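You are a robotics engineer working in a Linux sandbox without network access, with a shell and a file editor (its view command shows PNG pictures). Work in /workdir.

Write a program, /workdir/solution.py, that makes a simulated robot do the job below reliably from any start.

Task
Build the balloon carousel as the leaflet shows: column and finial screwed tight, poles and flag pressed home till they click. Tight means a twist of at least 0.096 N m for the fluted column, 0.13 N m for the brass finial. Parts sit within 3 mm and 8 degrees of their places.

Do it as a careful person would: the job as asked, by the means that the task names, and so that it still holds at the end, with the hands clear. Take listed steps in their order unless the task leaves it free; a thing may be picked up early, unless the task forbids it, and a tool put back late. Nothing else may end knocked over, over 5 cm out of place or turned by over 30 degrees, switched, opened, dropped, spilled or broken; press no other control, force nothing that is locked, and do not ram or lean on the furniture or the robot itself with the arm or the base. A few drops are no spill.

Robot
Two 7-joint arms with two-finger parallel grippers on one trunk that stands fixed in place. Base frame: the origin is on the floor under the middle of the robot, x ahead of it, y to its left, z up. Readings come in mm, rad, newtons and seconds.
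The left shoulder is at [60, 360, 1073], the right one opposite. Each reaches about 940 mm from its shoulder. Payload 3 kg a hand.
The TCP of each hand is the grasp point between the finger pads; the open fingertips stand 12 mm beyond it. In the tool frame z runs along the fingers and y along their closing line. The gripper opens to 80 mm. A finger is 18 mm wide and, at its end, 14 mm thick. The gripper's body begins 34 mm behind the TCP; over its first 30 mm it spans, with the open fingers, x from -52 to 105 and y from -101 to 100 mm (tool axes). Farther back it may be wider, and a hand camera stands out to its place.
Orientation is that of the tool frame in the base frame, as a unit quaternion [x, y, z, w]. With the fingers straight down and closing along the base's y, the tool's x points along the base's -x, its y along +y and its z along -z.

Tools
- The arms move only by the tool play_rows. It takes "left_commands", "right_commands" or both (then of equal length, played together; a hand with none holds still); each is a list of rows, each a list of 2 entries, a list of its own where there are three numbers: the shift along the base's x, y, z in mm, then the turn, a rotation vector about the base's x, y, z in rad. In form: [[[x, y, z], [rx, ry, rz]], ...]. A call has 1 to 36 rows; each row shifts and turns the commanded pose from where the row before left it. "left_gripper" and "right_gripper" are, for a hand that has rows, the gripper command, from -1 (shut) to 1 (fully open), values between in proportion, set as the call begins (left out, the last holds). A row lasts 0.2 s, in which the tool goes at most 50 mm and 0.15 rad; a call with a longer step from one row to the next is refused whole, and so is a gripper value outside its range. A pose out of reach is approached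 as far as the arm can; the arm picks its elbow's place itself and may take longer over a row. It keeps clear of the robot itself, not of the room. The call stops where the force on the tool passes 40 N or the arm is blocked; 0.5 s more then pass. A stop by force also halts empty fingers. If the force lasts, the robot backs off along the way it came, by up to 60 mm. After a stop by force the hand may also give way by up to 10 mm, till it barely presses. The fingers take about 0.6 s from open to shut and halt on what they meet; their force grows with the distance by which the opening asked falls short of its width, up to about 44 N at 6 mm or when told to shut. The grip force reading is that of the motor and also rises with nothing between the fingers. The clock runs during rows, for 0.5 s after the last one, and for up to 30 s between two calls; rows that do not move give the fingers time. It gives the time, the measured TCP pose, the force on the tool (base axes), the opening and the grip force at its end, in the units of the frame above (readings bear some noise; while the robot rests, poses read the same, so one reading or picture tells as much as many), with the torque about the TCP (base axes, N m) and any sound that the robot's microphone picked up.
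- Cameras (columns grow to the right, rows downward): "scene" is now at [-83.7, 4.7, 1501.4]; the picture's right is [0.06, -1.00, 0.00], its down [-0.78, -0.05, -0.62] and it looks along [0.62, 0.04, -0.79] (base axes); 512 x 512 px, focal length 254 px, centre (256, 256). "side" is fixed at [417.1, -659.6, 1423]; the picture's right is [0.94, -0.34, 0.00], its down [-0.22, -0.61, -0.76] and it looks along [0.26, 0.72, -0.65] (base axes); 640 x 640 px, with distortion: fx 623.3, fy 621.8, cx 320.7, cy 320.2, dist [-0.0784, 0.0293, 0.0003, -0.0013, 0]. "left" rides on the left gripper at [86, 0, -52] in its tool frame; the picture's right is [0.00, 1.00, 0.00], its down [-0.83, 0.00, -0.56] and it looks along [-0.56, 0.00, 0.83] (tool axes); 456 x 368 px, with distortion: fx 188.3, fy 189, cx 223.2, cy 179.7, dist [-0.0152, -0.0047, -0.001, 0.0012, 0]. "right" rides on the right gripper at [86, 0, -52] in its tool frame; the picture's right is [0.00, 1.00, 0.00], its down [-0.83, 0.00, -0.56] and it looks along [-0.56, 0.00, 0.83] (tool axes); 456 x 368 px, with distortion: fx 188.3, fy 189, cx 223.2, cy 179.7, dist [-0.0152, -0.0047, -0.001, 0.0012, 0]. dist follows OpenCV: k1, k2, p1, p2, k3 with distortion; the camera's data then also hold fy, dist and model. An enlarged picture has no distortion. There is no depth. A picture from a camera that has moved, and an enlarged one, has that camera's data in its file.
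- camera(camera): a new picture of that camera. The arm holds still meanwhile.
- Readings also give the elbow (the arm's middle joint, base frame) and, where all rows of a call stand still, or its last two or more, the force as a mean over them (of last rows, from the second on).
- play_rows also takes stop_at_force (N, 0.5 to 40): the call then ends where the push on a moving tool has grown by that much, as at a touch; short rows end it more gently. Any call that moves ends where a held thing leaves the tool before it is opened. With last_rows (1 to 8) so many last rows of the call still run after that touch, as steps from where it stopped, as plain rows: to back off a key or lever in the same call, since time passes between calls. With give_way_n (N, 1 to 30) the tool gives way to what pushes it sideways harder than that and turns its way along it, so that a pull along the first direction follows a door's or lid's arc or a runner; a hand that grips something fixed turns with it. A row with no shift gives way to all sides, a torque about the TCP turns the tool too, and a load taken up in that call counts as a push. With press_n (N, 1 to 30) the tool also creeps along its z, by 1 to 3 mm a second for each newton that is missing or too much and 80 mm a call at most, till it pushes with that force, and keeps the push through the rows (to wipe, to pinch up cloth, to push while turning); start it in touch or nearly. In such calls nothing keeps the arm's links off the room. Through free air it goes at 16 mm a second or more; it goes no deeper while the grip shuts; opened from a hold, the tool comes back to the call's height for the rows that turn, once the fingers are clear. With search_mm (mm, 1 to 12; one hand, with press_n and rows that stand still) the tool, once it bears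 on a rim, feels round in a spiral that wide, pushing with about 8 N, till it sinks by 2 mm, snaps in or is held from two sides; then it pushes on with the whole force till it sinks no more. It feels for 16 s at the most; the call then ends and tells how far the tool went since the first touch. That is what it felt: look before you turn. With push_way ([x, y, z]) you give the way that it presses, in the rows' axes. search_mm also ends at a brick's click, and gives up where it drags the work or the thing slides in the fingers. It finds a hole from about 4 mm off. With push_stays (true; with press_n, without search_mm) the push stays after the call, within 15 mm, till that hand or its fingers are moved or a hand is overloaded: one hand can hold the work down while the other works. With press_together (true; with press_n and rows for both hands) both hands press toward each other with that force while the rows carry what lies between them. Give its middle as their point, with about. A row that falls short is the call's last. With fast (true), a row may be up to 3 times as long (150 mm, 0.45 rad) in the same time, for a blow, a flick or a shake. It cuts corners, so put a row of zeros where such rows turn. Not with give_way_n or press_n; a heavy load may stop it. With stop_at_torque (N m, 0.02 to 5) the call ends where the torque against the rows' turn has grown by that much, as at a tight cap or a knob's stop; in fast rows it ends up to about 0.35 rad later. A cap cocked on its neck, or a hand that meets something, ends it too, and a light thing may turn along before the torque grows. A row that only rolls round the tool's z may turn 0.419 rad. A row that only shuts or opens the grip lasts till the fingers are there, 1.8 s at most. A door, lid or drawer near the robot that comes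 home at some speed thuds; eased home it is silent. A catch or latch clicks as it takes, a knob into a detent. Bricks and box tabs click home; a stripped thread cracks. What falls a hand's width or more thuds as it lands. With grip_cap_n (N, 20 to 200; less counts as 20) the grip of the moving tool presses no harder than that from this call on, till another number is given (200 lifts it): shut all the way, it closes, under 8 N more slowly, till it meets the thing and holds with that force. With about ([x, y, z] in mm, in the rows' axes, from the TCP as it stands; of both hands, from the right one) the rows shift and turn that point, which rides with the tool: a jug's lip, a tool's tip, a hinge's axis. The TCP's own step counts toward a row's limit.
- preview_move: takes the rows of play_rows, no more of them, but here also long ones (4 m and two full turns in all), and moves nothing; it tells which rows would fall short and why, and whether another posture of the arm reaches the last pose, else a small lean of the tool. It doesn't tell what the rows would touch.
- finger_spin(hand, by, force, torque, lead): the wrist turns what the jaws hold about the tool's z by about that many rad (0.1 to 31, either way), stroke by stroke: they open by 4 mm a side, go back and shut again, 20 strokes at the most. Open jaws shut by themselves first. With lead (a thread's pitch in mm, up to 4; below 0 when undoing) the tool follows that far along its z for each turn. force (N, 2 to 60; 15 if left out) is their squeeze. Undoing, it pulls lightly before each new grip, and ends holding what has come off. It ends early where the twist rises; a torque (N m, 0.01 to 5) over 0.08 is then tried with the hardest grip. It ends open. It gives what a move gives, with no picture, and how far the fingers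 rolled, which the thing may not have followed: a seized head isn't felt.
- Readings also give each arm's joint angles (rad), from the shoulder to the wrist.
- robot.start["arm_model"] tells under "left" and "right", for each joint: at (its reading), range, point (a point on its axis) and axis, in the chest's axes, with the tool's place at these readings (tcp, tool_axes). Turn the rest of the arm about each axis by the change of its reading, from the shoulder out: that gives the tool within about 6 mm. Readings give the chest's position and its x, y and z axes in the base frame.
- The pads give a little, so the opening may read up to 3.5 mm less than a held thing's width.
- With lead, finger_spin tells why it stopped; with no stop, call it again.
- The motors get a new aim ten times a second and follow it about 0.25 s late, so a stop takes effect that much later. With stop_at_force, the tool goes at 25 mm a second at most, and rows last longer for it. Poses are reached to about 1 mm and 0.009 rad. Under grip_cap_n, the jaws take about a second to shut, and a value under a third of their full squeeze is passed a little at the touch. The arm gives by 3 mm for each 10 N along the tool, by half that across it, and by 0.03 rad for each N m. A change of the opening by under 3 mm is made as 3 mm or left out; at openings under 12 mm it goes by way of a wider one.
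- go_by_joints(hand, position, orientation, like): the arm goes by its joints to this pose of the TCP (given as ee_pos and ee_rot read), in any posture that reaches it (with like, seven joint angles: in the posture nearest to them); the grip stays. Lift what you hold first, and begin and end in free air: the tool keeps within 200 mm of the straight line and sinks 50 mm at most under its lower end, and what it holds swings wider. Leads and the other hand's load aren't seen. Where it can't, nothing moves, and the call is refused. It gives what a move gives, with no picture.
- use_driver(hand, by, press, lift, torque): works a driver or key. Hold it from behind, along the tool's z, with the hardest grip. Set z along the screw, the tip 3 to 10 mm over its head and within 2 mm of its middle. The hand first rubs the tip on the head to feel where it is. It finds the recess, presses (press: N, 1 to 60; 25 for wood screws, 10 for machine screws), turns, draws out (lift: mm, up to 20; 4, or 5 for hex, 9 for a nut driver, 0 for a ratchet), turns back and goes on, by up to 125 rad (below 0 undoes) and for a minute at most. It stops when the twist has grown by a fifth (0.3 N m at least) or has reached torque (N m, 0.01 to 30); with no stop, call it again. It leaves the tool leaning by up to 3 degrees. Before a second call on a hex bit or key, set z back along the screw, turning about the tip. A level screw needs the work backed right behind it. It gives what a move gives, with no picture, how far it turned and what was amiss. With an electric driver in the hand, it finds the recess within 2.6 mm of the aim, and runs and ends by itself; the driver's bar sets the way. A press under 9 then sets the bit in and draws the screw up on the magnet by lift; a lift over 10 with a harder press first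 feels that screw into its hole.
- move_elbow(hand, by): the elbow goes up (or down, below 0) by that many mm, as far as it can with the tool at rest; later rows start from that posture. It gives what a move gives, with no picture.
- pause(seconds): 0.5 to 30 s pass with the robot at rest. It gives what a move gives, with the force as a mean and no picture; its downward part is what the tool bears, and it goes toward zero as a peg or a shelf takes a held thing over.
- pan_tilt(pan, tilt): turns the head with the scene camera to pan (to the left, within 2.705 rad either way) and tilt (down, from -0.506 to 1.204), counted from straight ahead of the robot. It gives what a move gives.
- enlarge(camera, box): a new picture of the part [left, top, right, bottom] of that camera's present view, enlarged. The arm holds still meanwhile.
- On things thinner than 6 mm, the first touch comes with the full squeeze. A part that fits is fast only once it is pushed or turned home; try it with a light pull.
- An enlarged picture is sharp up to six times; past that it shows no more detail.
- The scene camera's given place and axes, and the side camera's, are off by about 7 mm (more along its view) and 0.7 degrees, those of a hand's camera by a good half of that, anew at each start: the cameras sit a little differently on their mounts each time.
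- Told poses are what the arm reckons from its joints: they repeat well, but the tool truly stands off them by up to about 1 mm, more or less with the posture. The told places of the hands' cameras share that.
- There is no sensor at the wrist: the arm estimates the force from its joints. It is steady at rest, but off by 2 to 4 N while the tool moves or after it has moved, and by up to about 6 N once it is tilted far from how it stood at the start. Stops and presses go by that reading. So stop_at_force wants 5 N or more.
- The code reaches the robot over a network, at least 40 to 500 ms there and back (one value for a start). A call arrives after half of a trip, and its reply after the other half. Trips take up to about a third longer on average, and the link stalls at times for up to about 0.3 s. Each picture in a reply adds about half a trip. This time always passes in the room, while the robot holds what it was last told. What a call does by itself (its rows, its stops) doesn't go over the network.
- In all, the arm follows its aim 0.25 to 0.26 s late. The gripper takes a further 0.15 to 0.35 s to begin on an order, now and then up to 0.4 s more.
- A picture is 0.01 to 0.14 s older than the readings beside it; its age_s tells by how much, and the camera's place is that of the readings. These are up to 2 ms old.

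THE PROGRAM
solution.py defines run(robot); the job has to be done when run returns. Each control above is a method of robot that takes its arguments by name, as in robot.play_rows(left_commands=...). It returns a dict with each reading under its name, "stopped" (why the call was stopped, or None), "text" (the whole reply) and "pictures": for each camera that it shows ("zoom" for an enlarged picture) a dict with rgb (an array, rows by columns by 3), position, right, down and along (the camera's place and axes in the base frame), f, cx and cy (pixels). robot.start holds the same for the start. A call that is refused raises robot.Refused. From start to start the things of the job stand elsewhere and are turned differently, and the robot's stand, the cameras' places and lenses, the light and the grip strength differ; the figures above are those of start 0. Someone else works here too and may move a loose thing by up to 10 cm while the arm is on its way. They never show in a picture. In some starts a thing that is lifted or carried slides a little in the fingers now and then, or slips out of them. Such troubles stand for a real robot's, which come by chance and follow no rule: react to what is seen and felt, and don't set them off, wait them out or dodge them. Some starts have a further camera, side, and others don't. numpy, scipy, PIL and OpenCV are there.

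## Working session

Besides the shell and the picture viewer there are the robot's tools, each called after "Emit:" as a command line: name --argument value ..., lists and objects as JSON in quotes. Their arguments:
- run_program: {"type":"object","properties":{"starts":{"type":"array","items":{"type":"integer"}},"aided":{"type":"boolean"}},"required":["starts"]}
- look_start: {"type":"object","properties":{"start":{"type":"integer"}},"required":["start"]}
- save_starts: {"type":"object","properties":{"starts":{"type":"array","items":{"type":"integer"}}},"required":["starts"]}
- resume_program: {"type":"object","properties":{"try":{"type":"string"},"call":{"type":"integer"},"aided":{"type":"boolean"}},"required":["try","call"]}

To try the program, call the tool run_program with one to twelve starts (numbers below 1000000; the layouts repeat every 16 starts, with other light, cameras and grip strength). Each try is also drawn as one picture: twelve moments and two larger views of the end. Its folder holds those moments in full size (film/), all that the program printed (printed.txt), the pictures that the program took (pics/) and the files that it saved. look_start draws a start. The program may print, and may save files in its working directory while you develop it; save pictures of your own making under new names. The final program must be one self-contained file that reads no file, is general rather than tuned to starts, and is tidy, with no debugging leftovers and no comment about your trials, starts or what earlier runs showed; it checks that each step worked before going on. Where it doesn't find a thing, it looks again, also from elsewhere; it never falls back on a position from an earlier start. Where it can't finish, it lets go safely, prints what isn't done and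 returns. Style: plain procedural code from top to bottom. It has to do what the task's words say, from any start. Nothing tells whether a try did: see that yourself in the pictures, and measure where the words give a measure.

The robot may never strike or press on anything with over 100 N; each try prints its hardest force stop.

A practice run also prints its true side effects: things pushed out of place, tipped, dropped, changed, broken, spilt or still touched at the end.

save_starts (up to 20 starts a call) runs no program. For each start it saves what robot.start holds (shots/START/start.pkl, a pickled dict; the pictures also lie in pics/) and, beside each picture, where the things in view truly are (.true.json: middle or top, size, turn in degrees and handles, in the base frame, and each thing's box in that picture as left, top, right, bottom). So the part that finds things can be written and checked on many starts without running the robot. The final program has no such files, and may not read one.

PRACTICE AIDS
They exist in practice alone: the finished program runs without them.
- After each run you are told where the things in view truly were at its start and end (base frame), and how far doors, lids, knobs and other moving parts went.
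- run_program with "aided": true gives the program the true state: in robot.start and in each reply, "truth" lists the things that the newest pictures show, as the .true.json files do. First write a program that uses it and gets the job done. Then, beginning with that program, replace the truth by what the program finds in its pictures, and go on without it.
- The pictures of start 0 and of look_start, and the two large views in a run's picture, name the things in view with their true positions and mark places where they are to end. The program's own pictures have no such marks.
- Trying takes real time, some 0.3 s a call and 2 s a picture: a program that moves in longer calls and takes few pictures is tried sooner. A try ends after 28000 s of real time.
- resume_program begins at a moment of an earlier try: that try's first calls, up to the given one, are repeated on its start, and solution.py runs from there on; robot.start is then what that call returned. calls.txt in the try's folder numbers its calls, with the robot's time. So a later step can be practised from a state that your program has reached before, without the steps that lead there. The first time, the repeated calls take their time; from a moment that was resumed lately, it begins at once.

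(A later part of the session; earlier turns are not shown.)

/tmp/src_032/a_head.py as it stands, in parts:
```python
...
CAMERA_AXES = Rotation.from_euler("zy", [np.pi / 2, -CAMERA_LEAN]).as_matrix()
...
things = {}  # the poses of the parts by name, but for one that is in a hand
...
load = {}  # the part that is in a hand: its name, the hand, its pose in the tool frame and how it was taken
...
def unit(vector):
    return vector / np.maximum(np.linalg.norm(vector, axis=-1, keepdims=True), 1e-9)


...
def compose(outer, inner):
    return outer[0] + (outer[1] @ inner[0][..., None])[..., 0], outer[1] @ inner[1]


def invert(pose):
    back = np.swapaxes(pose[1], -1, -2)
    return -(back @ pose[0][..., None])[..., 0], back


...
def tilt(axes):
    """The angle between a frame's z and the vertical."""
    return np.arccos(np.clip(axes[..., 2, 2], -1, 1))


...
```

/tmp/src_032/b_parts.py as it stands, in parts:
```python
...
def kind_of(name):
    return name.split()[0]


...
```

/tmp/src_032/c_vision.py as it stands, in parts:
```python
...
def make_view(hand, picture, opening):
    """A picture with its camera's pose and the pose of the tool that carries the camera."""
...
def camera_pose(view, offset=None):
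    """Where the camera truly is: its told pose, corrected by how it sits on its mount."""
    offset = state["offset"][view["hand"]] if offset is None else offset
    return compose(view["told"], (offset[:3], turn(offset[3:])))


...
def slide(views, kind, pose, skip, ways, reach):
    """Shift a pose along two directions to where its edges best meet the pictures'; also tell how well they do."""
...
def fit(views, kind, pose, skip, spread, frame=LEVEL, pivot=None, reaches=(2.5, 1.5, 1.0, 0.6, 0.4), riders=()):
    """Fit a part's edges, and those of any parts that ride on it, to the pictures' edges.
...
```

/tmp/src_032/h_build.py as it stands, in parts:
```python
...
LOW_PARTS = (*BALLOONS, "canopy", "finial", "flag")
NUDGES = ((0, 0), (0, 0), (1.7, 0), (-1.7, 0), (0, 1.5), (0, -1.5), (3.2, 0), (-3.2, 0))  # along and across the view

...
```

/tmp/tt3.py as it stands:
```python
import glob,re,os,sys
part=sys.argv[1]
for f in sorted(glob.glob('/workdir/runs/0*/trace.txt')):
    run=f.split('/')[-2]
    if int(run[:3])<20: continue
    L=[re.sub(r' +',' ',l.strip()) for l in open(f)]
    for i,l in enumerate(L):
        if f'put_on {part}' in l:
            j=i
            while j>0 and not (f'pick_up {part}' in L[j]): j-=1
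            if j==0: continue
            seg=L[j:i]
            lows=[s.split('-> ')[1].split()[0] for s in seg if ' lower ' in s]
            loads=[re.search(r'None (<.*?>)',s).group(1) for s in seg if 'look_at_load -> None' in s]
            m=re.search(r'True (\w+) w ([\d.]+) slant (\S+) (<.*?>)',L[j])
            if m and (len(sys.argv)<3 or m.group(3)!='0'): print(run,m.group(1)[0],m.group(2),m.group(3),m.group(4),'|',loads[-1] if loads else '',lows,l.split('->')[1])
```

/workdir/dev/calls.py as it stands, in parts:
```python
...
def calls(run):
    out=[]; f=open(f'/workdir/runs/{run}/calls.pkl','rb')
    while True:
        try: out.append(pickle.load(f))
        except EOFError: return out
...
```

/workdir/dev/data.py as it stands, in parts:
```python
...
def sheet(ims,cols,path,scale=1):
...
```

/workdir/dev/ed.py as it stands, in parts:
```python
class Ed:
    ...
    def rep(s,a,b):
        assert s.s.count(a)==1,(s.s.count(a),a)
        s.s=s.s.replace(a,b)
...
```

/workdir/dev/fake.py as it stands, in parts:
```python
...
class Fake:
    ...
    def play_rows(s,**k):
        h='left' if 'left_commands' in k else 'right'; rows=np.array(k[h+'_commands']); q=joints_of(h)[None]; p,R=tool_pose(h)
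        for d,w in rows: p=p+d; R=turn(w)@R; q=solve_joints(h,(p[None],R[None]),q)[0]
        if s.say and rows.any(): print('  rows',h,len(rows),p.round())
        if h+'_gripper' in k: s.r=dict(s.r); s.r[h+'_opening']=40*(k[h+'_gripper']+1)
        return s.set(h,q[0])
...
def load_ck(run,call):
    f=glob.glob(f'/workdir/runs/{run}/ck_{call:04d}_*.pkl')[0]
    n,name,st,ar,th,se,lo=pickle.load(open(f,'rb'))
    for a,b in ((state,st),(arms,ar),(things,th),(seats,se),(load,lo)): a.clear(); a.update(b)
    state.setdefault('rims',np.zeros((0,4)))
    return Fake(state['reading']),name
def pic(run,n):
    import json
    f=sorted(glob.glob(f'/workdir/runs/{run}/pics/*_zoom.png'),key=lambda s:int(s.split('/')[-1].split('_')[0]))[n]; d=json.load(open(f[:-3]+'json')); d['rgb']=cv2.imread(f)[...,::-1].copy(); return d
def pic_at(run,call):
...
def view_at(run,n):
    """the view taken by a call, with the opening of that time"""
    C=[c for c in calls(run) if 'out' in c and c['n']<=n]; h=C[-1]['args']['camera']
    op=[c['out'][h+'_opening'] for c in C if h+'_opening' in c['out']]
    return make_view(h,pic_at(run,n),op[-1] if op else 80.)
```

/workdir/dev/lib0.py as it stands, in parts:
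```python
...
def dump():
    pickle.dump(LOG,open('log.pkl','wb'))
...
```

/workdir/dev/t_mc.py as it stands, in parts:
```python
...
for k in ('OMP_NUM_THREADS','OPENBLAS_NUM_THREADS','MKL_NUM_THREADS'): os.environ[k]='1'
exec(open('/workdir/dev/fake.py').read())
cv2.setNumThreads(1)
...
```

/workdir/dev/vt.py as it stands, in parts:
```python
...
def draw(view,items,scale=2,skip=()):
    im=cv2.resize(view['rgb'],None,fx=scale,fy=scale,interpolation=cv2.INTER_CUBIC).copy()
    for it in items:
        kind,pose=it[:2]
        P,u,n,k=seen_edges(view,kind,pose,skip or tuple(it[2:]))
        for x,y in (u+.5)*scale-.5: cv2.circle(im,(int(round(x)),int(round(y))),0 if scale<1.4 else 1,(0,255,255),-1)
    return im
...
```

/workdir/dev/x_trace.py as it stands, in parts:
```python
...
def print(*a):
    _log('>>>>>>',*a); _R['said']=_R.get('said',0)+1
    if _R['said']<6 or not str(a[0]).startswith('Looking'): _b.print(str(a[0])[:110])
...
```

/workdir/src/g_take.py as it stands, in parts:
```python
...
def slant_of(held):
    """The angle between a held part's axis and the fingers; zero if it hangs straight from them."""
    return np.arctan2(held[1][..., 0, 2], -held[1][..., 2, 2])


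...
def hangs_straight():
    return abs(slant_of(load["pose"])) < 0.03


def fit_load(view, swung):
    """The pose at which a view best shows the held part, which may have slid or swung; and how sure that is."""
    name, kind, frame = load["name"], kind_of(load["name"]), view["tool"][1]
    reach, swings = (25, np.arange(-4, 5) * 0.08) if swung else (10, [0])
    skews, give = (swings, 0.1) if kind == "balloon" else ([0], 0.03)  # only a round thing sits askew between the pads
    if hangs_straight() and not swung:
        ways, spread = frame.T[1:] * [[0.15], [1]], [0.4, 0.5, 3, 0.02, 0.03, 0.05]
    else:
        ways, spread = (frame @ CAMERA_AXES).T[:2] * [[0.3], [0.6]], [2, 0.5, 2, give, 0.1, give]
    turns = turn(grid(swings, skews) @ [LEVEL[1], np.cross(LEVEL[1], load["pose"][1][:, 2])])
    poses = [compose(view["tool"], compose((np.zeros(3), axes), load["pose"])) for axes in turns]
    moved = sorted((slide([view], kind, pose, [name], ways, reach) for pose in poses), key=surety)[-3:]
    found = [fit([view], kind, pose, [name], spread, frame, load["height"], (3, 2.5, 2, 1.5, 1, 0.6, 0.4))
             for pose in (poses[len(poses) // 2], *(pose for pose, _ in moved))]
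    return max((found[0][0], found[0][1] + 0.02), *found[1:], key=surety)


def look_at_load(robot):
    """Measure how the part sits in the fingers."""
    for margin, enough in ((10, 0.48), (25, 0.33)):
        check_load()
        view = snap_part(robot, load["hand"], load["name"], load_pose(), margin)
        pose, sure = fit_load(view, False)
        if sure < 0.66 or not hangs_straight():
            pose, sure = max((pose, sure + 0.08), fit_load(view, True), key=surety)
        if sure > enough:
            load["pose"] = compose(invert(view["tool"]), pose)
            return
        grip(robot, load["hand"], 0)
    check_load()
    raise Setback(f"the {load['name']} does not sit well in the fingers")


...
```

```bash
cd /workdir; cat > /tmp/h5.py <<'EOF'
exec(open('/workdir/dev/fake.py').read())
import json
run='044_start86'
E_=[c['n'] for c in calls(run) if c['name']=='enlarge' and 'out' in c]
print(len(E_), len(glob.glob(f'/workdir/runs/{run}/pics/*_zoom.png')))
def pic_at(run,call): return pic(run,E_.index(call)-1)
def sh(p): return f"{p[0].round(1)} z{p[1][:,2].round(2)} t{np.degrees(tilt(p[1])):.1f}"
load_ck(run,637); ims=[]; name='flag'
for n in (640,):
    v=view_at(run,n); p,s=fit_load(v,True); print(sh(p),s,camera_pose(v)[0],camera_pose(v)[1][:,2],v['f'],v['rgb'].shape)
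    ims.append(draw(v,[],1.5)); ims.append(draw(v,[('flag',p,name)],1.5));  ims.append(draw(v,[('flag',compose(v['tool'],load['pose']),name)],1.5))
    v=view_at(run,n+2); ims.append(draw(v,[('finial',things['finial'],'finial')],1.5))
sheet(ims,2,'/tmp/v.png')
EOF
python3 /tmp/h5.py
```

```text
257 258
[749.9 256.2 828.4] z[0.72 0.48 0.51] t59.7 0.02 [695.37 219.09 917.32] [ 0.28  0.19 -0.94] 961.9 (373, 456, 3)
```

View /tmp/v.png

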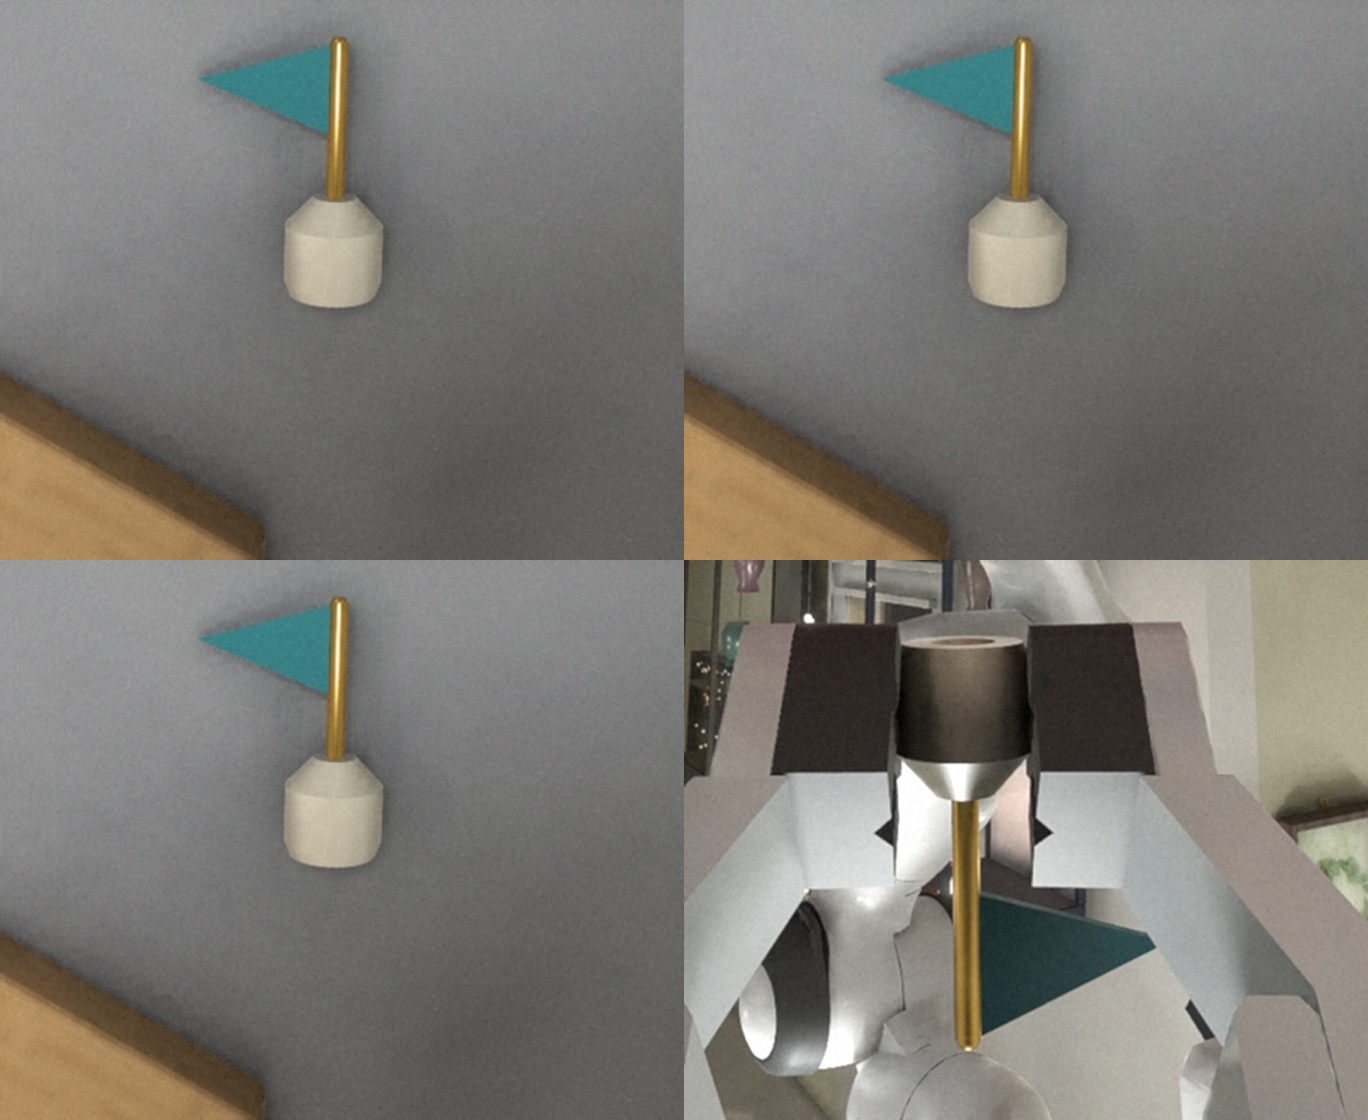

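```bash
cd /workdir; sed -i 's/E_.index(call)-1/E_.index(call)+1/' /tmp/h5.py; python3 /tmp/h5.py
```

```text
257 258
[650.1  34.3 961.9] z[0.07 0.02 1.  ] t4.0 0.8341011717242542 [747.41  92.41 948.82] [-0.84 -0.51 -0.18] 711.4 (373, 456, 3)
```

View /tmp/v.png

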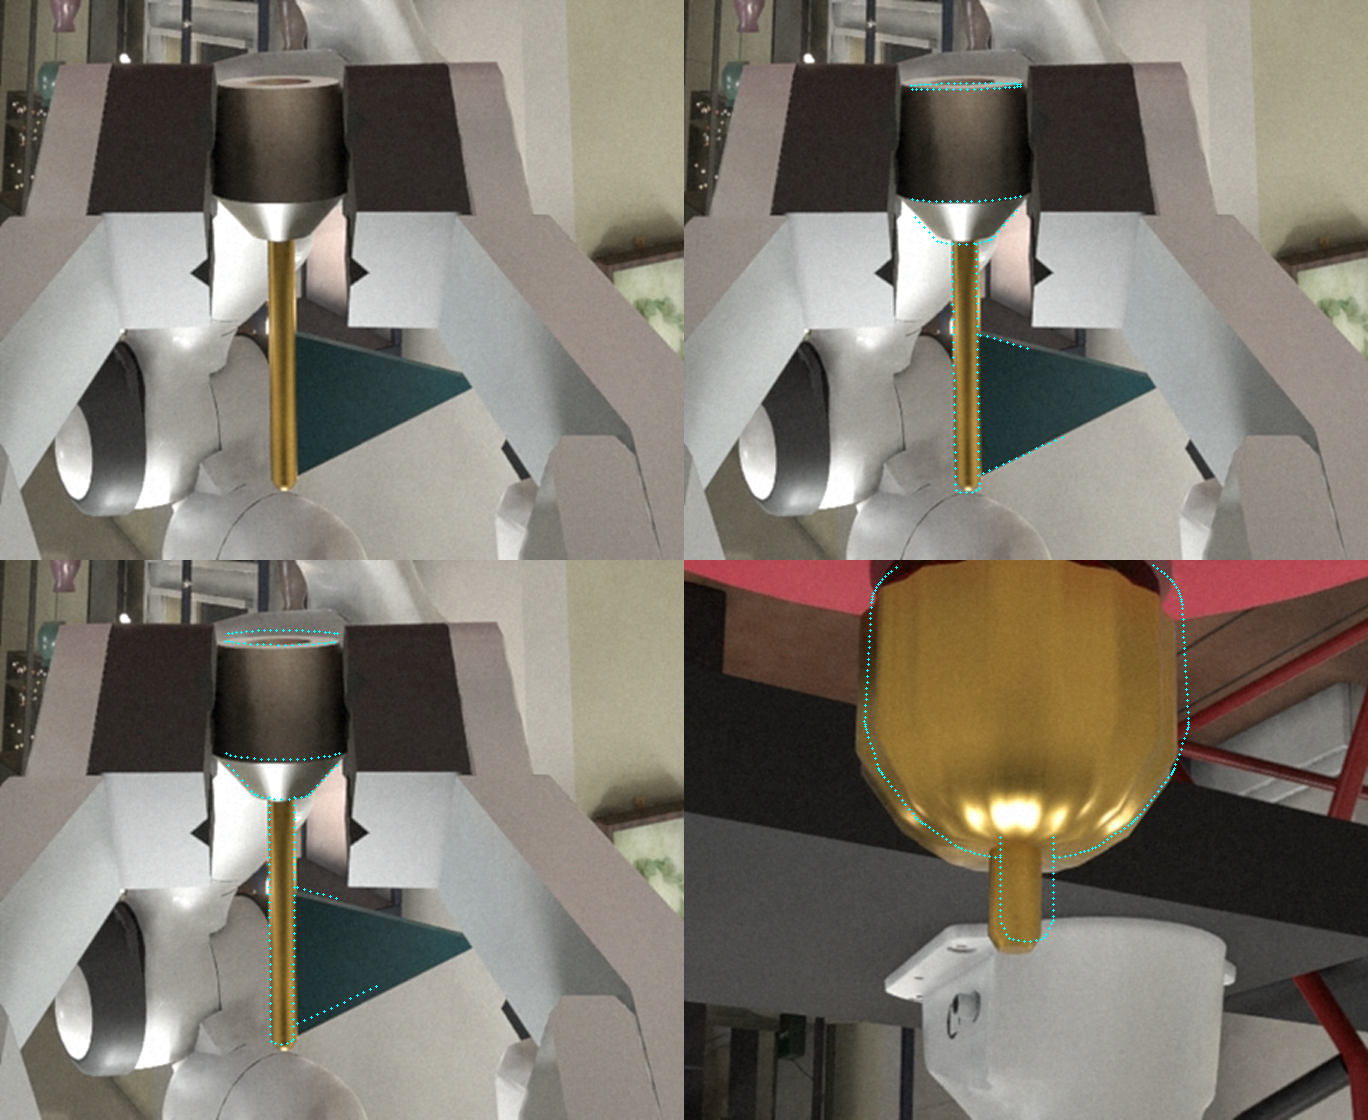

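```bash
cd /workdir; cat > /tmp/h6.py <<'EOF'
exec(open('/workdir/dev/fake.py').read())
import json,os
part=sys.argv[1]
def views_after(run,call):
    C=calls(run); E_=[c['n'] for c in C if c['name']=='enlarge' and 'out' in c]
    off=len(glob.glob(f'/workdir/runs/{run}/pics/*_zoom.png'))-len(E_)
    for c in C:
        if c['n']>call and c['name']=='enlarge' and 'out' in c and c['stack'][-1]=='look_at_load':
            h=c['args']['camera']; op=[d['out'][h+'_opening'] for d in C if d['n']<=c['n'] and 'out' in d and h+'_opening' in d['out']]
            return make_view(h,pic(run,E_.index(c['n'])+off),op[-1])
data=[]
for f in sorted(glob.glob(f'/workdir/runs/0*/ck_*_put{part}*.pkl')):
    run=f.split('/')[-2]; call=int(f.split('/')[-1].split('_')[1])
    if int(run[:3])<27: continue
    try: load_ck(run,call)
    except Exception as e: continue
    if not load or hangs_straight(): continue
    try: v=views_after(run,call)
    except Exception as e: print(run,e); continue
    if v: data.append((run,call,v))
pickle.dump(data,open(f'/tmp/slant_{part}.pkl','wb')); print(len(data))
EOF
python3 /tmp/h6.py flag; python3 /tmp/h6.py finial; python3 /tmp/h6.py balloon
cat > /tmp/h7.py <<'EOF'
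exec(open('/workdir/dev/fake.py').read())
part=sys.argv[1]
for run,call,v in pickle.load(open(f'/tmp/slant_{part}.pkl','rb')):
    load_ck(run,call); name=load['name']; kind=kind_of(name); frame=v['tool'][1]
    prior=compose(v['tool'],load['pose']); cam=frame@CAMERA_AXES
    def sh(r):
        p,s=r; held=compose(invert(v['tool']),p)
        out=unit(np.cross(frame[:,1],prior[1][:,2])); out*=np.sign(out@cam[:,2])
        d=p[0]-prior[0]
        return f"[out {d@out:5.1f} up {d@prior[1][:,2]:5.1f} tilt {np.degrees(slant_of(held)-slant_of(load['pose'])):5.1f} s {s:.2f}]"
    a=fit_load(v,False)
    res=[a]
    ways=cam.T[:2]*[[0.3],[0.6]]
    moved=slide([v],kind,prior,[name],ways,10)[0]
    for spread in ([0.5,3,2,0.02,0.03,0.05],[0.5,3,0.3,0.02,0.03,0.05]):
        res.append(max((fit([v],kind,p,[name],spread,cam,load['height'],(3,2.5,2,1.5,1,0.6,0.4)[k:]) for p in (prior,moved) for k in (0,3)),key=surety))
    print(run,load['hand'][0],f"{np.degrees(slant_of(load['pose'])):4.0f}",*map(sh,res))
EOF
python3 /tmp/h7.py flag
```

```text
29
7
24
027_start60 l  -66 [out   1.1 up   1.9 tilt   1.0 s 0.78] [out   1.0 up   1.8 tilt   0.2 s 0.75] [out  -0.1 up   1.1 tilt   0.3 s 0.74]
027_start61 l  -55 [out   1.3 up  -0.4 tilt   0.1 s 0.77] [out   1.4 up  -0.4 tilt  -0.0 s 0.76] [out   0.2 up  -0.8 tilt   0.5 s 0.72]
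027_start62 l  -45 [out  -1.0 up  -0.1 tilt  -0.5 s 0.87] [out  -0.9 up  -0.0 tilt  -0.3 s 0.85] [out   0.0 up   0.1 tilt   0.1 s 0.84]
027_start63 l  -55 [out   0.6 up   0.5 tilt   0.7 s 0.85] [out   0.6 up   0.5 tilt   0.6 s 0.84] [out   0.2 up   0.4 tilt   0.4 s 0.83]
027_start65 l   77 [out  -0.5 up  -1.8 tilt  -0.3 s 0.76] [out  -0.4 up  -2.1 tilt   0.4 s 0.81] [out  -0.8 up  -0.9 tilt  -0.4 s 0.75]
027_start66 l  -55 [out   0.2 up   2.6 tilt   0.2 s 0.72] [out   0.3 up   2.6 tilt   0.0 s 0.76] [out   0.1 up   2.5 tilt   0.1 s 0.75]
027_start66 l  -55 [out  -0.8 up  -0.2 tilt   0.8 s 0.76] [out  -0.9 up  -0.3 tilt   0.6 s 0.74] [out  -0.0 up  -0.0 tilt  -0.2 s 0.76]
027_start67 l   79 [out   0.6 up  -1.3 tilt  -1.5 s 0.86] [out   0.7 up  -1.7 tilt  -1.1 s 0.84] [out   0.0 up  -0.4 tilt  -1.5 s 0.82]
028_start68 r  -54 [out  -0.3 up   0.4 tilt   0.1 s 0.83] [out  -0.3 up   0.4 tilt   0.1 s 0.81] [out  -0.0 up   0.5 tilt   0.1 s 0.81]
028_start69 r  -55 [out   0.1 up   0.9 tilt   0.1 s 0.84] [out   0.1 up   0.9 tilt   0.1 s 0.82] [out   0.0 up   0.8 tilt   0.1 s 0.82]
028_start70 l   68 [out  -0.8 up   0.5 tilt  -0.6 s 0.87] [out  -0.8 up   0.3 tilt  -0.5 s 0.85] [out  -0.7 up  -0.4 tilt  -0.4 s 0.84]
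028_start71 l  -57 [out   1.6 up   1.4 tilt   0.3 s 0.78] [out   1.6 up   1.4 tilt   0.2 s 0.76] [out   0.2 up   0.7 tilt   0.6 s 0.73]
028_start72 l   79 [out  -0.1 up   0.2 tilt  -0.4 s 0.91] [out  -0.1 up   0.1 tilt  -0.3 s 0.89] [out  -0.0 up  -0.1 tilt  -0.3 s 0.88]
028_start73 r  -46 [out   1.3 up   0.2 tilt   3.4 s 0.89] [out   0.5 up  -0.1 tilt   2.1 s 0.84] [out   0.4 up  -0.1 tilt   2.1 s 0.84]
028_start74 l  -56 [out   1.8 up   0.8 tilt   0.4 s 0.74] [out   1.8 up   0.8 tilt   0.4 s 0.73] [out   0.3 up   0.2 tilt   1.0 s 0.69]
028_start80 r  -46 [out   0.7 up   0.5 tilt   0.2 s 0.87] [out   0.7 up   0.5 tilt   0.1 s 0.85] [out   0.1 up   0.4 tilt   0.1 s 0.84]
028_start83 l   78 [out   0.4 up  -0.9 tilt   0.2 s 0.90] [out   0.4 up  -0.8 tilt   0.2 s 0.88] [out   0.1 up   0.0 tilt  -0.2 s 0.86]
032_start76 l  -65 [out   2.3 up   0.4 tilt  -0.8 s 0.80] [out   2.4 up   0.5 tilt  -0.5 s 0.79] [out   0.2 up  -0.7 tilt  -0.1 s 0.72]
032_start77 l  -55 [out   1.7 up  -0.0 tilt  -0.0 s 0.87] [out   1.7 up  -0.0 tilt  -0.0 s 0.85] [out   0.2 up  -0.5 tilt   0.4 s 0.81]
032_start78 l  -47 [out   2.2 up   1.6 tilt   1.3 s 0.83] [out   1.2 up   1.4 tilt   1.4 s 0.81] [out   0.5 up   1.2 tilt   1.3 s 0.79]
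032_start79 l  -55 [out   1.7 up   1.1 tilt   0.4 s 0.84] [out   1.6 up   1.1 tilt   0.3 s 0.82] [out   0.1 up   0.5 tilt  -0.2 s 0.76]
032_start81 l   76 [out   0.7 up  -1.8 tilt  -3.3 s 0.78] [out   1.0 up  -3.0 tilt  -2.3 s 0.79] [out   0.1 up  -0.6 tilt  -3.0 s 0.74]
032_start82 l  -54 [out   0.4 up   0.3 tilt  -0.3 s 0.73] [out   0.5 up   0.3 tilt  -0.2 s 0.72] [out  -0.0 up   0.1 tilt  -0.4 s 0.71]
032_start84 l  -54 [out   1.3 up   0.6 tilt   4.8 s 0.73] [out  -1.5 up  -0.6 tilt   0.9 s 0.66] [out   0.2 up   0.1 tilt   1.6 s 0.65]
032_start85 r  -46 [out   0.7 up  -0.1 tilt   0.7 s 0.86] [out   0.6 up  -0.1 tilt   0.4 s 0.85] [out   0.1 up  -0.2 tilt   0.4 s 0.85]
032_start87 l  -57 [out   1.5 up  -0.3 tilt   0.9 s 0.73] [out   1.8 up  -0.2 tilt   0.3 s 0.73] [out   0.2 up  -0.9 tilt   0.2 s 0.69]
032_start88 l  -56 [out   1.7 up  -0.2 tilt   1.7 s 0.80] [out   1.6 up  -0.2 tilt   1.0 s 0.75] [out   0.2 up  -0.8 tilt   0.7 s 0.72]
032_start91 l  -78 [out   1.3 up   1.3 tilt   0.9 s 0.83] [out   1.3 up   1.2 tilt   0.7 s 0.82] [out   0.1 up   0.2 tilt   0.3 s 0.77]
044_start86 l  -45 [out   3.3 up   1.2 tilt   4.0 s 0.83] [out  -0.0 up   0.4 tilt   0.8 s 0.86] [out   0.2 up   0.4 tilt   0.8 s 0.86]
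```

```bash
cd /workdir; for p in column pole balloon canopy finial; do echo == $p; python3 /tmp/tt3.py $p | awk -F"'" 'NF>3' | cut -c1-200 | tail -12; python3 /tmp/tt3.py $p | wc -l; done; python3 /tmp/h7.py finial; python3 /tmp/h7.py balloon
```

```text
== column
032_start79 l 4.9 0 <[ 0. 0. 115.8] h124 t180.0> | <[ 3.6 1. 138.4] h124 t178.6> ['17.02', '4.72']  None
31
== pole
027_start61 r 5.3 0 <[ 0. -0. 109.2] h-120 t180.0> | <[ 2.2 1.4 107.1] h-120 t178.6> ['11.76', '3.95']  None
027_start62 l 5.3 0 <[ 0. 0. 110.8] h-4 t180.0> | <[ 4.2 -0.4 110.3] h-4 t177.3> ['10.76', '10.65', '10.66', '10.86', '1.05']  None
027_start66 r 5.2 0 <[ 0. -0. 109.1] h-136 t180.0> | <[ -0.6 0.6 107.5] h-136 t179.5> ['13.77', '13.67', '13.91', '3.92']  None
027_start67 l 5.3 0 <[ 0. -0. 109.5] h37 t180.0> | <[ -0.4 0.6 109.8] h37 t179.8> ['12.05', '2.50']  None
028_start68 r 4.9 0 <[ 0. -0. 109.9] h33 t180.0> | <[ 1.6 0.7 110.4] h33 t179.1> ['12.00', '1.86']  None
028_start73 r 5.4 0 <[ 0. -0. 109.7] h-153 t180.0> | <[ 2.1 -0.8 109.6] h-153 t178.7> ['12.00', '12.09', '11.95', '2.56']  None
028_start74 r 5.5 0 <[ 0. -0. 110.1] h115 t180.0> | <[ -1.9 -0.1 109.8] h115 t179.2> ['13.77', '3.94']  None
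028_start83 r 5.2 0 <[ 0. 0. 109.4] h-56 t180.0> | <[ -1.1 -0.2 109. ] h-56 t179.5> ['12.98', '3.12']  None
032_start81 r 5.3 0 <[ 0. 0. 109.9] h44 t180.0> | <[ -0.2 0.4 109.2] h44 t179.8> ['13.17', '13.13', '13.12', '3.11']  None
032_start82 r 5.2 0 <[ 0. 0. 110.6] h175 t180.0> | <[ -3.1 0.3 110.8] h175 t178.4> ['11.47', '2.03']  None
032_start84 l 5.3 0 <[ 0. 0. 110.2] h20 t180.0> | <[ 3.6 -0.4 113.7] h20 t178.4> ['14.83', '2.49']  None
032_start88 r 5.2 0 <[ 0. -0. 110.8] h126 t180.0> | <[ 0.8 -0.3 110.8] h126 t179.7> ['12.18', '2.49']  None
120
== balloon
123
== canopy
027_start65 l 22.4 0 <[ 0. 0. 40.5] h28 t180.0> | <[-1.6 0.1 40.7] h26 t178.9> ['11.63', '12.05', '12.10', '40.30', '11.96', '40.17', '11.98']  !
027_start65 l 22.4 0 <[ 0. 0. 40.5] h28 t180.0> | <[-1. 0.5 40.5] h26 t179.4> ['11.63', '12.05', '12.10', '40.30', '11.96', '40.17', '11.98', '11.39', '12.20', '12.00', '40.18', '40.19', '11.88', '11.
34
== finial
027_start65 l 23.6 -11 <[ 3.2 -0. 14.2] h92 t168.5> | <[ 1. 0.2 15.1] h92 t169.6> ['9.94', '6.62']  None
027_start67 l 23.4 -11 <[ 2.7 -0. 15. ] h153 t168.7> | <[ 1.2 0.3 16.5] h153 t168.6> ['9.56', '6.54']  None
028_start72 l 23.2 0 <[ 0. -0. 13.8] h180 t180.0> | <[ 8.5 -0.5 9. ] h180 t135.8> ['10.59', '7.60']  None
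29
027_start65 l  -11 [out   0.9 up  -0.1 tilt  -2.6 s 0.86] [out   1.9 up  -0.3 tilt  -0.2 s 0.85] [out   0.5 up   0.2 tilt  -0.9 s 0.77]
027_start67 l  -11 [out   1.6 up  -1.2 tilt  -0.9 s 0.81] [out   1.7 up  -1.2 tilt  -0.2 s 0.79] [out  -0.0 up  -0.2 tilt  -0.2 s 0.64]
028_start74 l   34 [out  -0.4 up  -0.1 tilt   0.9 s 0.78] [out  -0.4 up  -0.2 tilt   0.6 s 0.76] [out  -0.4 up  -0.0 tilt   0.7 s 0.76]
028_start80 r   46 [out   0.5 up   2.0 tilt  -0.2 s 0.73] [out   0.5 up   2.1 tilt  -0.2 s 0.71] [out  -0.3 up  -0.0 tilt   0.2 s 0.67]
028_start83 l  -11 [out   1.7 up  -0.9 tilt  -0.5 s 0.82] [out   1.8 up  -0.9 tilt  -0.1 s 0.80] [out   0.2 up  -0.1 tilt  -0.5 s 0.66]
032_start81 l  -23 [out   1.0 up   0.0 tilt  -1.8 s 0.84] [out   1.8 up  -0.0 tilt   0.0 s 0.83] [out   0.4 up   0.3 tilt  -1.1 s 0.77]
032_start88 l  -44 [out   1.7 up  -0.0 tilt  -0.6 s 0.90] [out   1.7 up  -0.0 tilt  -0.3 s 0.88] [out   0.4 up  -0.4 tilt   1.1 s 0.75]
027_start60 r  -23 [out  -0.4 up   0.2 tilt  -0.5 s 0.84] [out  -0.3 up   0.2 tilt  -0.3 s 0.82] [out  -0.2 up   0.2 tilt  -0.4 s 0.83]
027_start60 r  -43 [out  -0.2 up   0.2 tilt   0.1 s 0.80] [out  -0.2 up   0.2 tilt   0.1 s 0.78] [out  -0.1 up   0.2 tilt  -0.1 s 0.78]
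027_start62 l  -23 [out  -1.6 up   0.2 tilt  -1.0 s 0.85] [out  -1.5 up   0.2 tilt  -0.4 s 0.83] [out  -0.7 up  -0.2 tilt  -0.7 s 0.79]
027_start64 r   34 [out  -0.3 up  -0.4 tilt   0.7 s 0.77] [out  -0.4 up  -0.5 tilt   0.5 s 0.75] [out  -0.4 up  -0.2 tilt   0.7 s 0.75]
027_start67 r   34 [out  -0.4 up   0.0 tilt  -0.1 s 0.82] [out  -0.4 up   0.0 tilt  -0.1 s 0.80] [out  -0.4 up   0.0 tilt  -0.1 s 0.80]
028_start69 r   88 [out   6.8 up   1.1 tilt  -3.8 s 0.41] [out   6.2 up   0.6 tilt  -2.4 s 0.38] [out   2.7 up   3.0 tilt  -0.8 s 0.36]
028_start71 r  -23 [out  -0.6 up   0.2 tilt  -0.7 s 0.75] [out  -0.4 up   0.1 tilt  -0.3 s 0.72] [out  -0.3 up   0.1 tilt  -0.4 s 0.73]
028_start73 r   23 [out   0.1 up  -0.2 tilt   1.1 s 0.81] [out   0.1 up  -0.2 tilt   0.9 s 0.79] [out   0.0 up  -0.2 tilt   1.0 s 0.79]
028_start73 l   89 [out   0.5 up  -0.3 tilt  -0.1 s 0.82] [out   0.4 up  -0.3 tilt   0.0 s 0.81] [out   0.3 up  -0.0 tilt  -0.2 s 0.80]
028_start75 l  -34 [out  -0.5 up  -0.8 tilt  -0.6 s 0.77] [out  -0.3 up  -0.8 tilt  -0.3 s 0.75] [out  -0.4 up  -0.8 tilt  -0.2 s 0.75]
028_start75 r   11 [out   0.5 up  -1.9 tilt  -0.2 s 0.83] [out   0.5 up  -1.9 tilt  -0.2 s 0.81] [out  -0.2 up  -0.4 tilt   0.6 s 0.75]
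028_start80 r   34 [out  -0.3 up   0.3 tilt   0.4 s 0.78] [out  -0.2 up   0.3 tilt   0.3 s 0.76] [out  -0.2 up   0.1 tilt   0.1 s 0.77]
028_start83 r   34 [out   0.5 up   0.0 tilt   0.0 s 0.80] [out   0.5 up   0.0 tilt  -0.0 s 0.78] [out   0.5 up   0.0 tilt  -0.0 s 0.78]
032_start76 r  -23 [out   0.0 up  -0.2 tilt  -0.4 s 0.83] [out   0.1 up  -0.2 tilt  -0.2 s 0.81] [out   0.1 up  -0.1 tilt   0.1 s 0.81]
032_start76 r   23 [out  -0.5 up  -0.1 tilt   0.2 s 0.85] [out  -0.6 up  -0.1 tilt   0.2 s 0.83] [out  -0.5 up  -0.1 tilt   0.1 s 0.83]
032_start78 l  -11 [out  -1.8 up  -0.2 tilt  -1.0 s 0.72] [out  -1.0 up  -0.7 tilt  -0.3 s 0.73] [out  -1.0 up  -0.7 tilt  -0.4 s 0.73]
032_start79 r   23 [out   0.8 up  -0.8 tilt   0.1 s 0.77] [out   0.8 up  -0.8 tilt   0.1 s 0.75] [out   0.7 up  -0.3 tilt   0.5 s 0.74]
032_start81 r   34 [out   1.1 up  -0.1 tilt   0.8 s 0.85] [out   1.0 up  -0.2 tilt   0.6 s 0.83] [out   1.0 up  -0.1 tilt   0.7 s 0.83]
032_start82 r   34 [out   0.0 up   0.1 tilt   0.1 s 0.85] [out   0.0 up   0.1 tilt   0.1 s 0.83] [out   0.0 up   0.0 tilt   0.1 s 0.83]
032_start85 l  -33 [out  -0.6 up  -2.4 tilt   1.1 s 0.82] [out  -0.8 up  -2.4 tilt   0.5 s 0.80] [out  -0.8 up  -2.4 tilt   0.4 s 0.79]
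032_start86 r   60 [out  -2.0 up  -1.0 tilt   5.7 s 0.90] [out   1.5 up  -1.6 tilt   0.0 s 0.63] [out   1.2 up   0.5 tilt  -0.0 s 0.43]
032_start87 r  -23 [out   0.9 up   0.3 tilt  -0.0 s 0.80] [out   0.9 up   0.3 tilt  -0.0 s 0.78] [out   0.6 up   0.5 tilt   0.3 s 0.77]
032_start91 l  -34 [out  -1.4 up  -0.3 tilt  -0.6 s 0.79] [out  -1.3 up  -0.3 tilt  -0.3 s 0.77] [out  -0.9 up  -0.4 tilt  -0.7 s 0.75]
044_start86 r   53 [out  -0.4 up  -0.6 tilt   1.0 s 0.94] [out  -0.3 up  -0.6 tilt   0.8 s 0.92] [out  -0.2 up  -0.4 tilt   0.8 s 0.91]
```

```bash
cd /workdir; cat > /tmp/h8.py <<'EOF'
exec(open('/workdir/dev/fake.py').read())
for part in sys.argv[1:]:
  for run,call,v in pickle.load(open(f'/tmp/slant_{part}.pkl','rb')):
    load_ck(run,call); name=load['name']; kind=kind_of(name); frame=v['tool'][1]
    prior=compose(v['tool'],load['pose']); cam=frame@CAMERA_AXES
    def sh(r):
        p,s=r; held=compose(invert(v['tool']),p)
        out=unit(np.cross(frame[:,1],prior[1][:,2])); out*=np.sign(out@cam[:,2])
        d=p[0]-prior[0]
        return f"[out {d@out:5.1f} up {d@prior[1][:,2]:5.1f} tilt {np.degrees(slant_of(held)-slant_of(load['pose'])):5.1f} s {s:.2f}]"
    pose,sure=fit_load(v,False)
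    r=max((pose,sure+0.08),fit_load(v,True),key=surety)
    print(part,run,load['hand'][0],f"{np.degrees(slant_of(load['pose'])):4.0f}",sh(r))
EOF
python3 /tmp/h8.py flag finial balloon > /tmp/before.txt
python3 - <<'EOF'
import sys; sys.path.insert(0,'/workdir/dev')
from ed import Ed
with Ed('src/g_take.py') as e:
    e.rep('''    found = [fit([view], kind, pose, [name], spread, frame, load["height"], (3, 2.5, 2, 1.5, 1, 0.6, 0.4))
             for pose in (poses[len(poses) // 2], *(pose for pose, _ in moved))]
''','''    kept = (poses[len(poses) // 2], [*spread[:4], 0.025, spread[5]])  # a swing toward the camera hardly shows
    found = [fit([view], kind, pose, [name], leeway, frame, load["height"], (3, 2.5, 2, 1.5, 1, 0.6, 0.4))
             for pose, leeway in (kept, *((pose, spread) for pose, _ in moved))]
''')
with Ed('src/h_build.py') as e:
    e.rep('NUDGES = ((0, 0), (0, 0), (1.7, 0), (-1.7, 0), (0, 1.5), (0, -1.5), (3.2, 0), (-3.2, 0))  # along and across the view',
          'NUDGES = ((0, 0), (0, 0), (-1.8, 0), (1.8, 0), (-3.4, 0), (0, 1.5), (0, -1.5), (3, 0))  # toward the camera, and across')
EOF
awk 'length>120' src/*.py
python3 /tmp/h8.py flag finial balloon > /tmp/after.txt; paste /tmp/before.txt <(cut -d'[' -f2 /tmp/after.txt)
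```

```text
flag 027_start60 l  -66 [out   1.1 up   1.9 tilt   1.0 s 0.86]	out   0.9 up   1.7 tilt   0.5 s 0.86]
flag 027_start61 l  -55 [out   1.3 up  -0.4 tilt   0.1 s 0.85]	out   1.2 up  -0.5 tilt   0.1 s 0.84]
flag 027_start62 l  -45 [out  -1.0 up  -0.1 tilt  -0.5 s 0.95]	out  -1.0 up  -0.0 tilt  -0.4 s 0.95]
flag 027_start63 l  -55 [out   0.6 up   0.5 tilt   0.7 s 0.93]	out   0.6 up   0.5 tilt   0.6 s 0.94]
flag 027_start65 l   77 [out  -0.5 up  -1.8 tilt  -0.3 s 0.84]	out  -0.5 up  -1.8 tilt  -0.3 s 0.84]
flag 027_start66 l  -55 [out   0.2 up   2.6 tilt   0.2 s 0.80]	out   0.2 up   2.6 tilt   0.2 s 0.80]
flag 027_start66 l  -55 [out  -0.8 up  -0.2 tilt   0.8 s 0.84]	out  -0.9 up  -0.3 tilt   0.7 s 0.84]
flag 027_start67 l   79 [out   0.6 up  -1.3 tilt  -1.5 s 0.94]	out   0.7 up  -1.6 tilt  -1.2 s 0.94]
flag 028_start68 r  -54 [out  -0.3 up   0.4 tilt   0.1 s 0.91]	out  -0.3 up   0.4 tilt   0.1 s 0.91]
flag 028_start69 r  -55 [out   0.1 up   0.9 tilt   0.1 s 0.92]	out   0.1 up   0.9 tilt   0.1 s 0.92]
flag 028_start70 l   68 [out  -0.8 up   0.5 tilt  -0.6 s 0.95]	out  -0.8 up   0.4 tilt  -0.6 s 0.94]
flag 028_start71 l  -57 [out   1.6 up   1.4 tilt   0.3 s 0.86]	out   1.6 up   1.3 tilt   0.2 s 0.86]
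flag 028_start72 l   79 [out  -0.1 up   0.2 tilt  -0.4 s 0.99]	out  -0.1 up   0.1 tilt  -0.3 s 0.98]
flag 028_start73 r  -46 [out   1.3 up   0.2 tilt   3.4 s 0.97]	out   0.8 up   0.0 tilt   2.6 s 0.95]
flag 028_start74 l  -56 [out   1.8 up   0.8 tilt   0.4 s 0.82]	out   1.7 up   0.8 tilt   0.3 s 0.83]
flag 028_start80 r  -46 [out   0.7 up   0.5 tilt   0.2 s 0.95]	out   0.7 up   0.5 tilt   0.1 s 0.95]
flag 028_start83 l   78 [out   0.4 up  -0.9 tilt   0.2 s 0.98]	out   0.4 up  -0.8 tilt   0.2 s 0.98]
flag 032_start76 l  -65 [out   2.3 up   0.4 tilt  -0.8 s 0.88]	out   2.4 up   0.5 tilt  -0.6 s 0.88]
flag 032_start77 l  -55 [out   1.7 up  -0.0 tilt  -0.0 s 0.95]	out   1.7 up  -0.0 tilt  -0.0 s 0.95]
flag 032_start78 l  -47 [out   2.2 up   1.6 tilt   1.3 s 0.91]	out   2.1 up   1.6 tilt   1.0 s 0.91]
flag 032_start79 l  -55 [out   1.7 up   1.1 tilt   0.4 s 0.92]	out   1.6 up   1.0 tilt   0.3 s 0.92]
flag 032_start81 l   76 [out   0.7 up  -1.8 tilt  -3.3 s 0.86]	out   0.7 up  -1.8 tilt  -3.3 s 0.86]
flag 032_start82 l  -54 [out   0.4 up   0.3 tilt  -0.3 s 0.81]	out   0.5 up   0.3 tilt  -0.2 s 0.82]
flag 032_start84 l  -54 [out   1.3 up   0.6 tilt   4.8 s 0.81]	out   1.1 up   0.6 tilt   5.0 s 0.80]
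flag 032_start85 r  -46 [out   0.7 up  -0.1 tilt   0.7 s 0.94]	out   0.7 up  -0.1 tilt   0.7 s 0.94]
flag 032_start87 l  -57 [out   1.5 up  -0.3 tilt   0.9 s 0.81]	out   1.5 up  -0.3 tilt   0.9 s 0.81]
flag 032_start88 l  -56 [out   1.7 up  -0.2 tilt   1.7 s 0.88]	out   1.7 up  -0.2 tilt   1.7 s 0.88]
flag 032_start91 l  -78 [out   1.3 up   1.3 tilt   0.9 s 0.91]	out   1.2 up   1.2 tilt   0.8 s 0.92]
flag 044_start86 l  -45 [out   3.3 up   1.2 tilt   4.0 s 0.91]	out   0.2 up   0.5 tilt   1.0 s 0.93]
finial 027_start65 l  -11 [out   0.9 up  -0.1 tilt  -2.6 s 0.94]	out   1.8 up  -0.3 tilt  -0.3 s 0.95]
finial 027_start67 l  -11 [out   1.6 up  -1.2 tilt  -0.9 s 0.89]	out   1.7 up  -1.2 tilt  -0.2 s 0.89]
finial 028_start74 l   34 [out  -0.4 up  -0.1 tilt   0.9 s 0.86]	out  -0.4 up  -0.2 tilt   0.7 s 0.86]
finial 028_start80 r   46 [out   0.5 up   2.0 tilt  -0.2 s 0.81]	out   0.5 up   2.0 tilt  -0.2 s 0.81]
finial 028_start83 l  -11 [out   1.7 up  -0.9 tilt  -0.5 s 0.90]	out   1.8 up  -0.9 tilt  -0.1 s 0.90]
finial 032_start81 l  -23 [out   1.0 up   0.0 tilt  -1.8 s 0.92]	out   1.8 up  -0.0 tilt  -0.0 s 0.92]
finial 032_start88 l  -44 [out   1.7 up  -0.0 tilt  -0.6 s 0.98]	out   1.7 up  -0.0 tilt  -0.4 s 0.98]
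balloon 027_start60 r  -23 [out  -0.4 up   0.2 tilt  -0.5 s 0.92]	out  -0.3 up   0.2 tilt  -0.3 s 0.92]
balloon 027_start60 r  -43 [out  -0.2 up   0.2 tilt   0.1 s 0.88]	out  -0.2 up   0.2 tilt   0.0 s 0.88]
balloon 027_start62 l  -23 [out  -1.6 up   0.2 tilt  -1.0 s 0.93]	out  -1.5 up   0.2 tilt  -0.6 s 0.93]
balloon 027_start64 r   34 [out  -0.3 up  -0.4 tilt   0.7 s 0.85]	out  -0.4 up  -0.5 tilt   0.6 s 0.85]
balloon 027_start67 r   34 [out  -0.4 up   0.0 tilt  -0.1 s 0.90]	out  -0.4 up   0.0 tilt  -0.1 s 0.90]
balloon 028_start69 r   88 [out  12.6 up  -2.6 tilt  -6.7 s 0.75]	out  12.6 up  -2.6 tilt  -6.7 s 0.75]
balloon 028_start71 r  -23 [out  -0.6 up   0.2 tilt  -0.7 s 0.83]	out  -0.5 up   0.2 tilt  -0.4 s 0.82]
balloon 028_start73 r   23 [out   0.1 up  -0.2 tilt   1.1 s 0.89]	out   0.1 up  -0.2 tilt   1.0 s 0.89]
balloon 028_start73 l   89 [out   0.5 up  -0.3 tilt  -0.1 s 0.90]	out   0.5 up  -0.3 tilt  -0.1 s 0.90]
balloon 028_start75 l  -34 [out  -0.5 up  -0.8 tilt  -0.6 s 0.85]	out  -0.4 up  -0.8 tilt  -0.4 s 0.85]
balloon 028_start75 r   11 [out   0.5 up  -1.9 tilt  -0.2 s 0.91]	out   0.5 up  -1.9 tilt  -0.2 s 0.91]
balloon 028_start80 r   34 [out  -0.3 up   0.3 tilt   0.4 s 0.86]	out  -0.2 up   0.3 tilt   0.3 s 0.86]
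balloon 028_start83 r   34 [out   0.5 up   0.0 tilt   0.0 s 0.88]	out   0.5 up   0.0 tilt   0.0 s 0.88]
balloon 032_start76 r  -23 [out   0.0 up  -0.2 tilt  -0.4 s 0.91]	out   0.1 up  -0.2 tilt  -0.2 s 0.91]
balloon 032_start76 r   23 [out  -0.5 up  -0.1 tilt   0.2 s 0.93]	out  -0.5 up  -0.1 tilt   0.2 s 0.93]
balloon 032_start78 l  -11 [out  -1.8 up  -0.2 tilt  -1.0 s 0.80]	out  -1.6 up  -0.2 tilt  -0.6 s 0.81]
balloon 032_start79 r   23 [out   0.8 up  -0.8 tilt   0.1 s 0.85]	out   0.8 up  -0.8 tilt   0.1 s 0.85]
balloon 032_start81 r   34 [out   1.1 up  -0.1 tilt   0.8 s 0.93]	out   1.0 up  -0.1 tilt   0.7 s 0.93]
balloon 032_start82 r   34 [out   0.0 up   0.1 tilt   0.1 s 0.93]	out   0.0 up   0.1 tilt   0.1 s 0.93]
balloon 032_start85 l  -33 [out  -0.6 up  -2.4 tilt   1.1 s 0.90]	out  -0.8 up  -2.4 tilt   0.5 s 0.90]
balloon 032_start86 r   60 [out  -2.0 up  -1.0 tilt   5.7 s 0.98]	out  -1.8 up  -1.0 tilt   5.5 s 1.00]
balloon 032_start87 r  -23 [out   0.9 up   0.3 tilt  -0.0 s 0.88]	out   0.9 up   0.3 tilt  -0.0 s 0.88]
balloon 032_start91 l  -34 [out  -1.4 up  -0.3 tilt  -0.6 s 0.87]	out  -1.3 up  -0.3 tilt  -0.3 s 0.87]
balloon 044_start86 r   53 [out  -0.4 up  -0.6 tilt   1.0 s 1.02]	out  -0.3 up  -0.6 tilt   0.9 s 1.02]
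```

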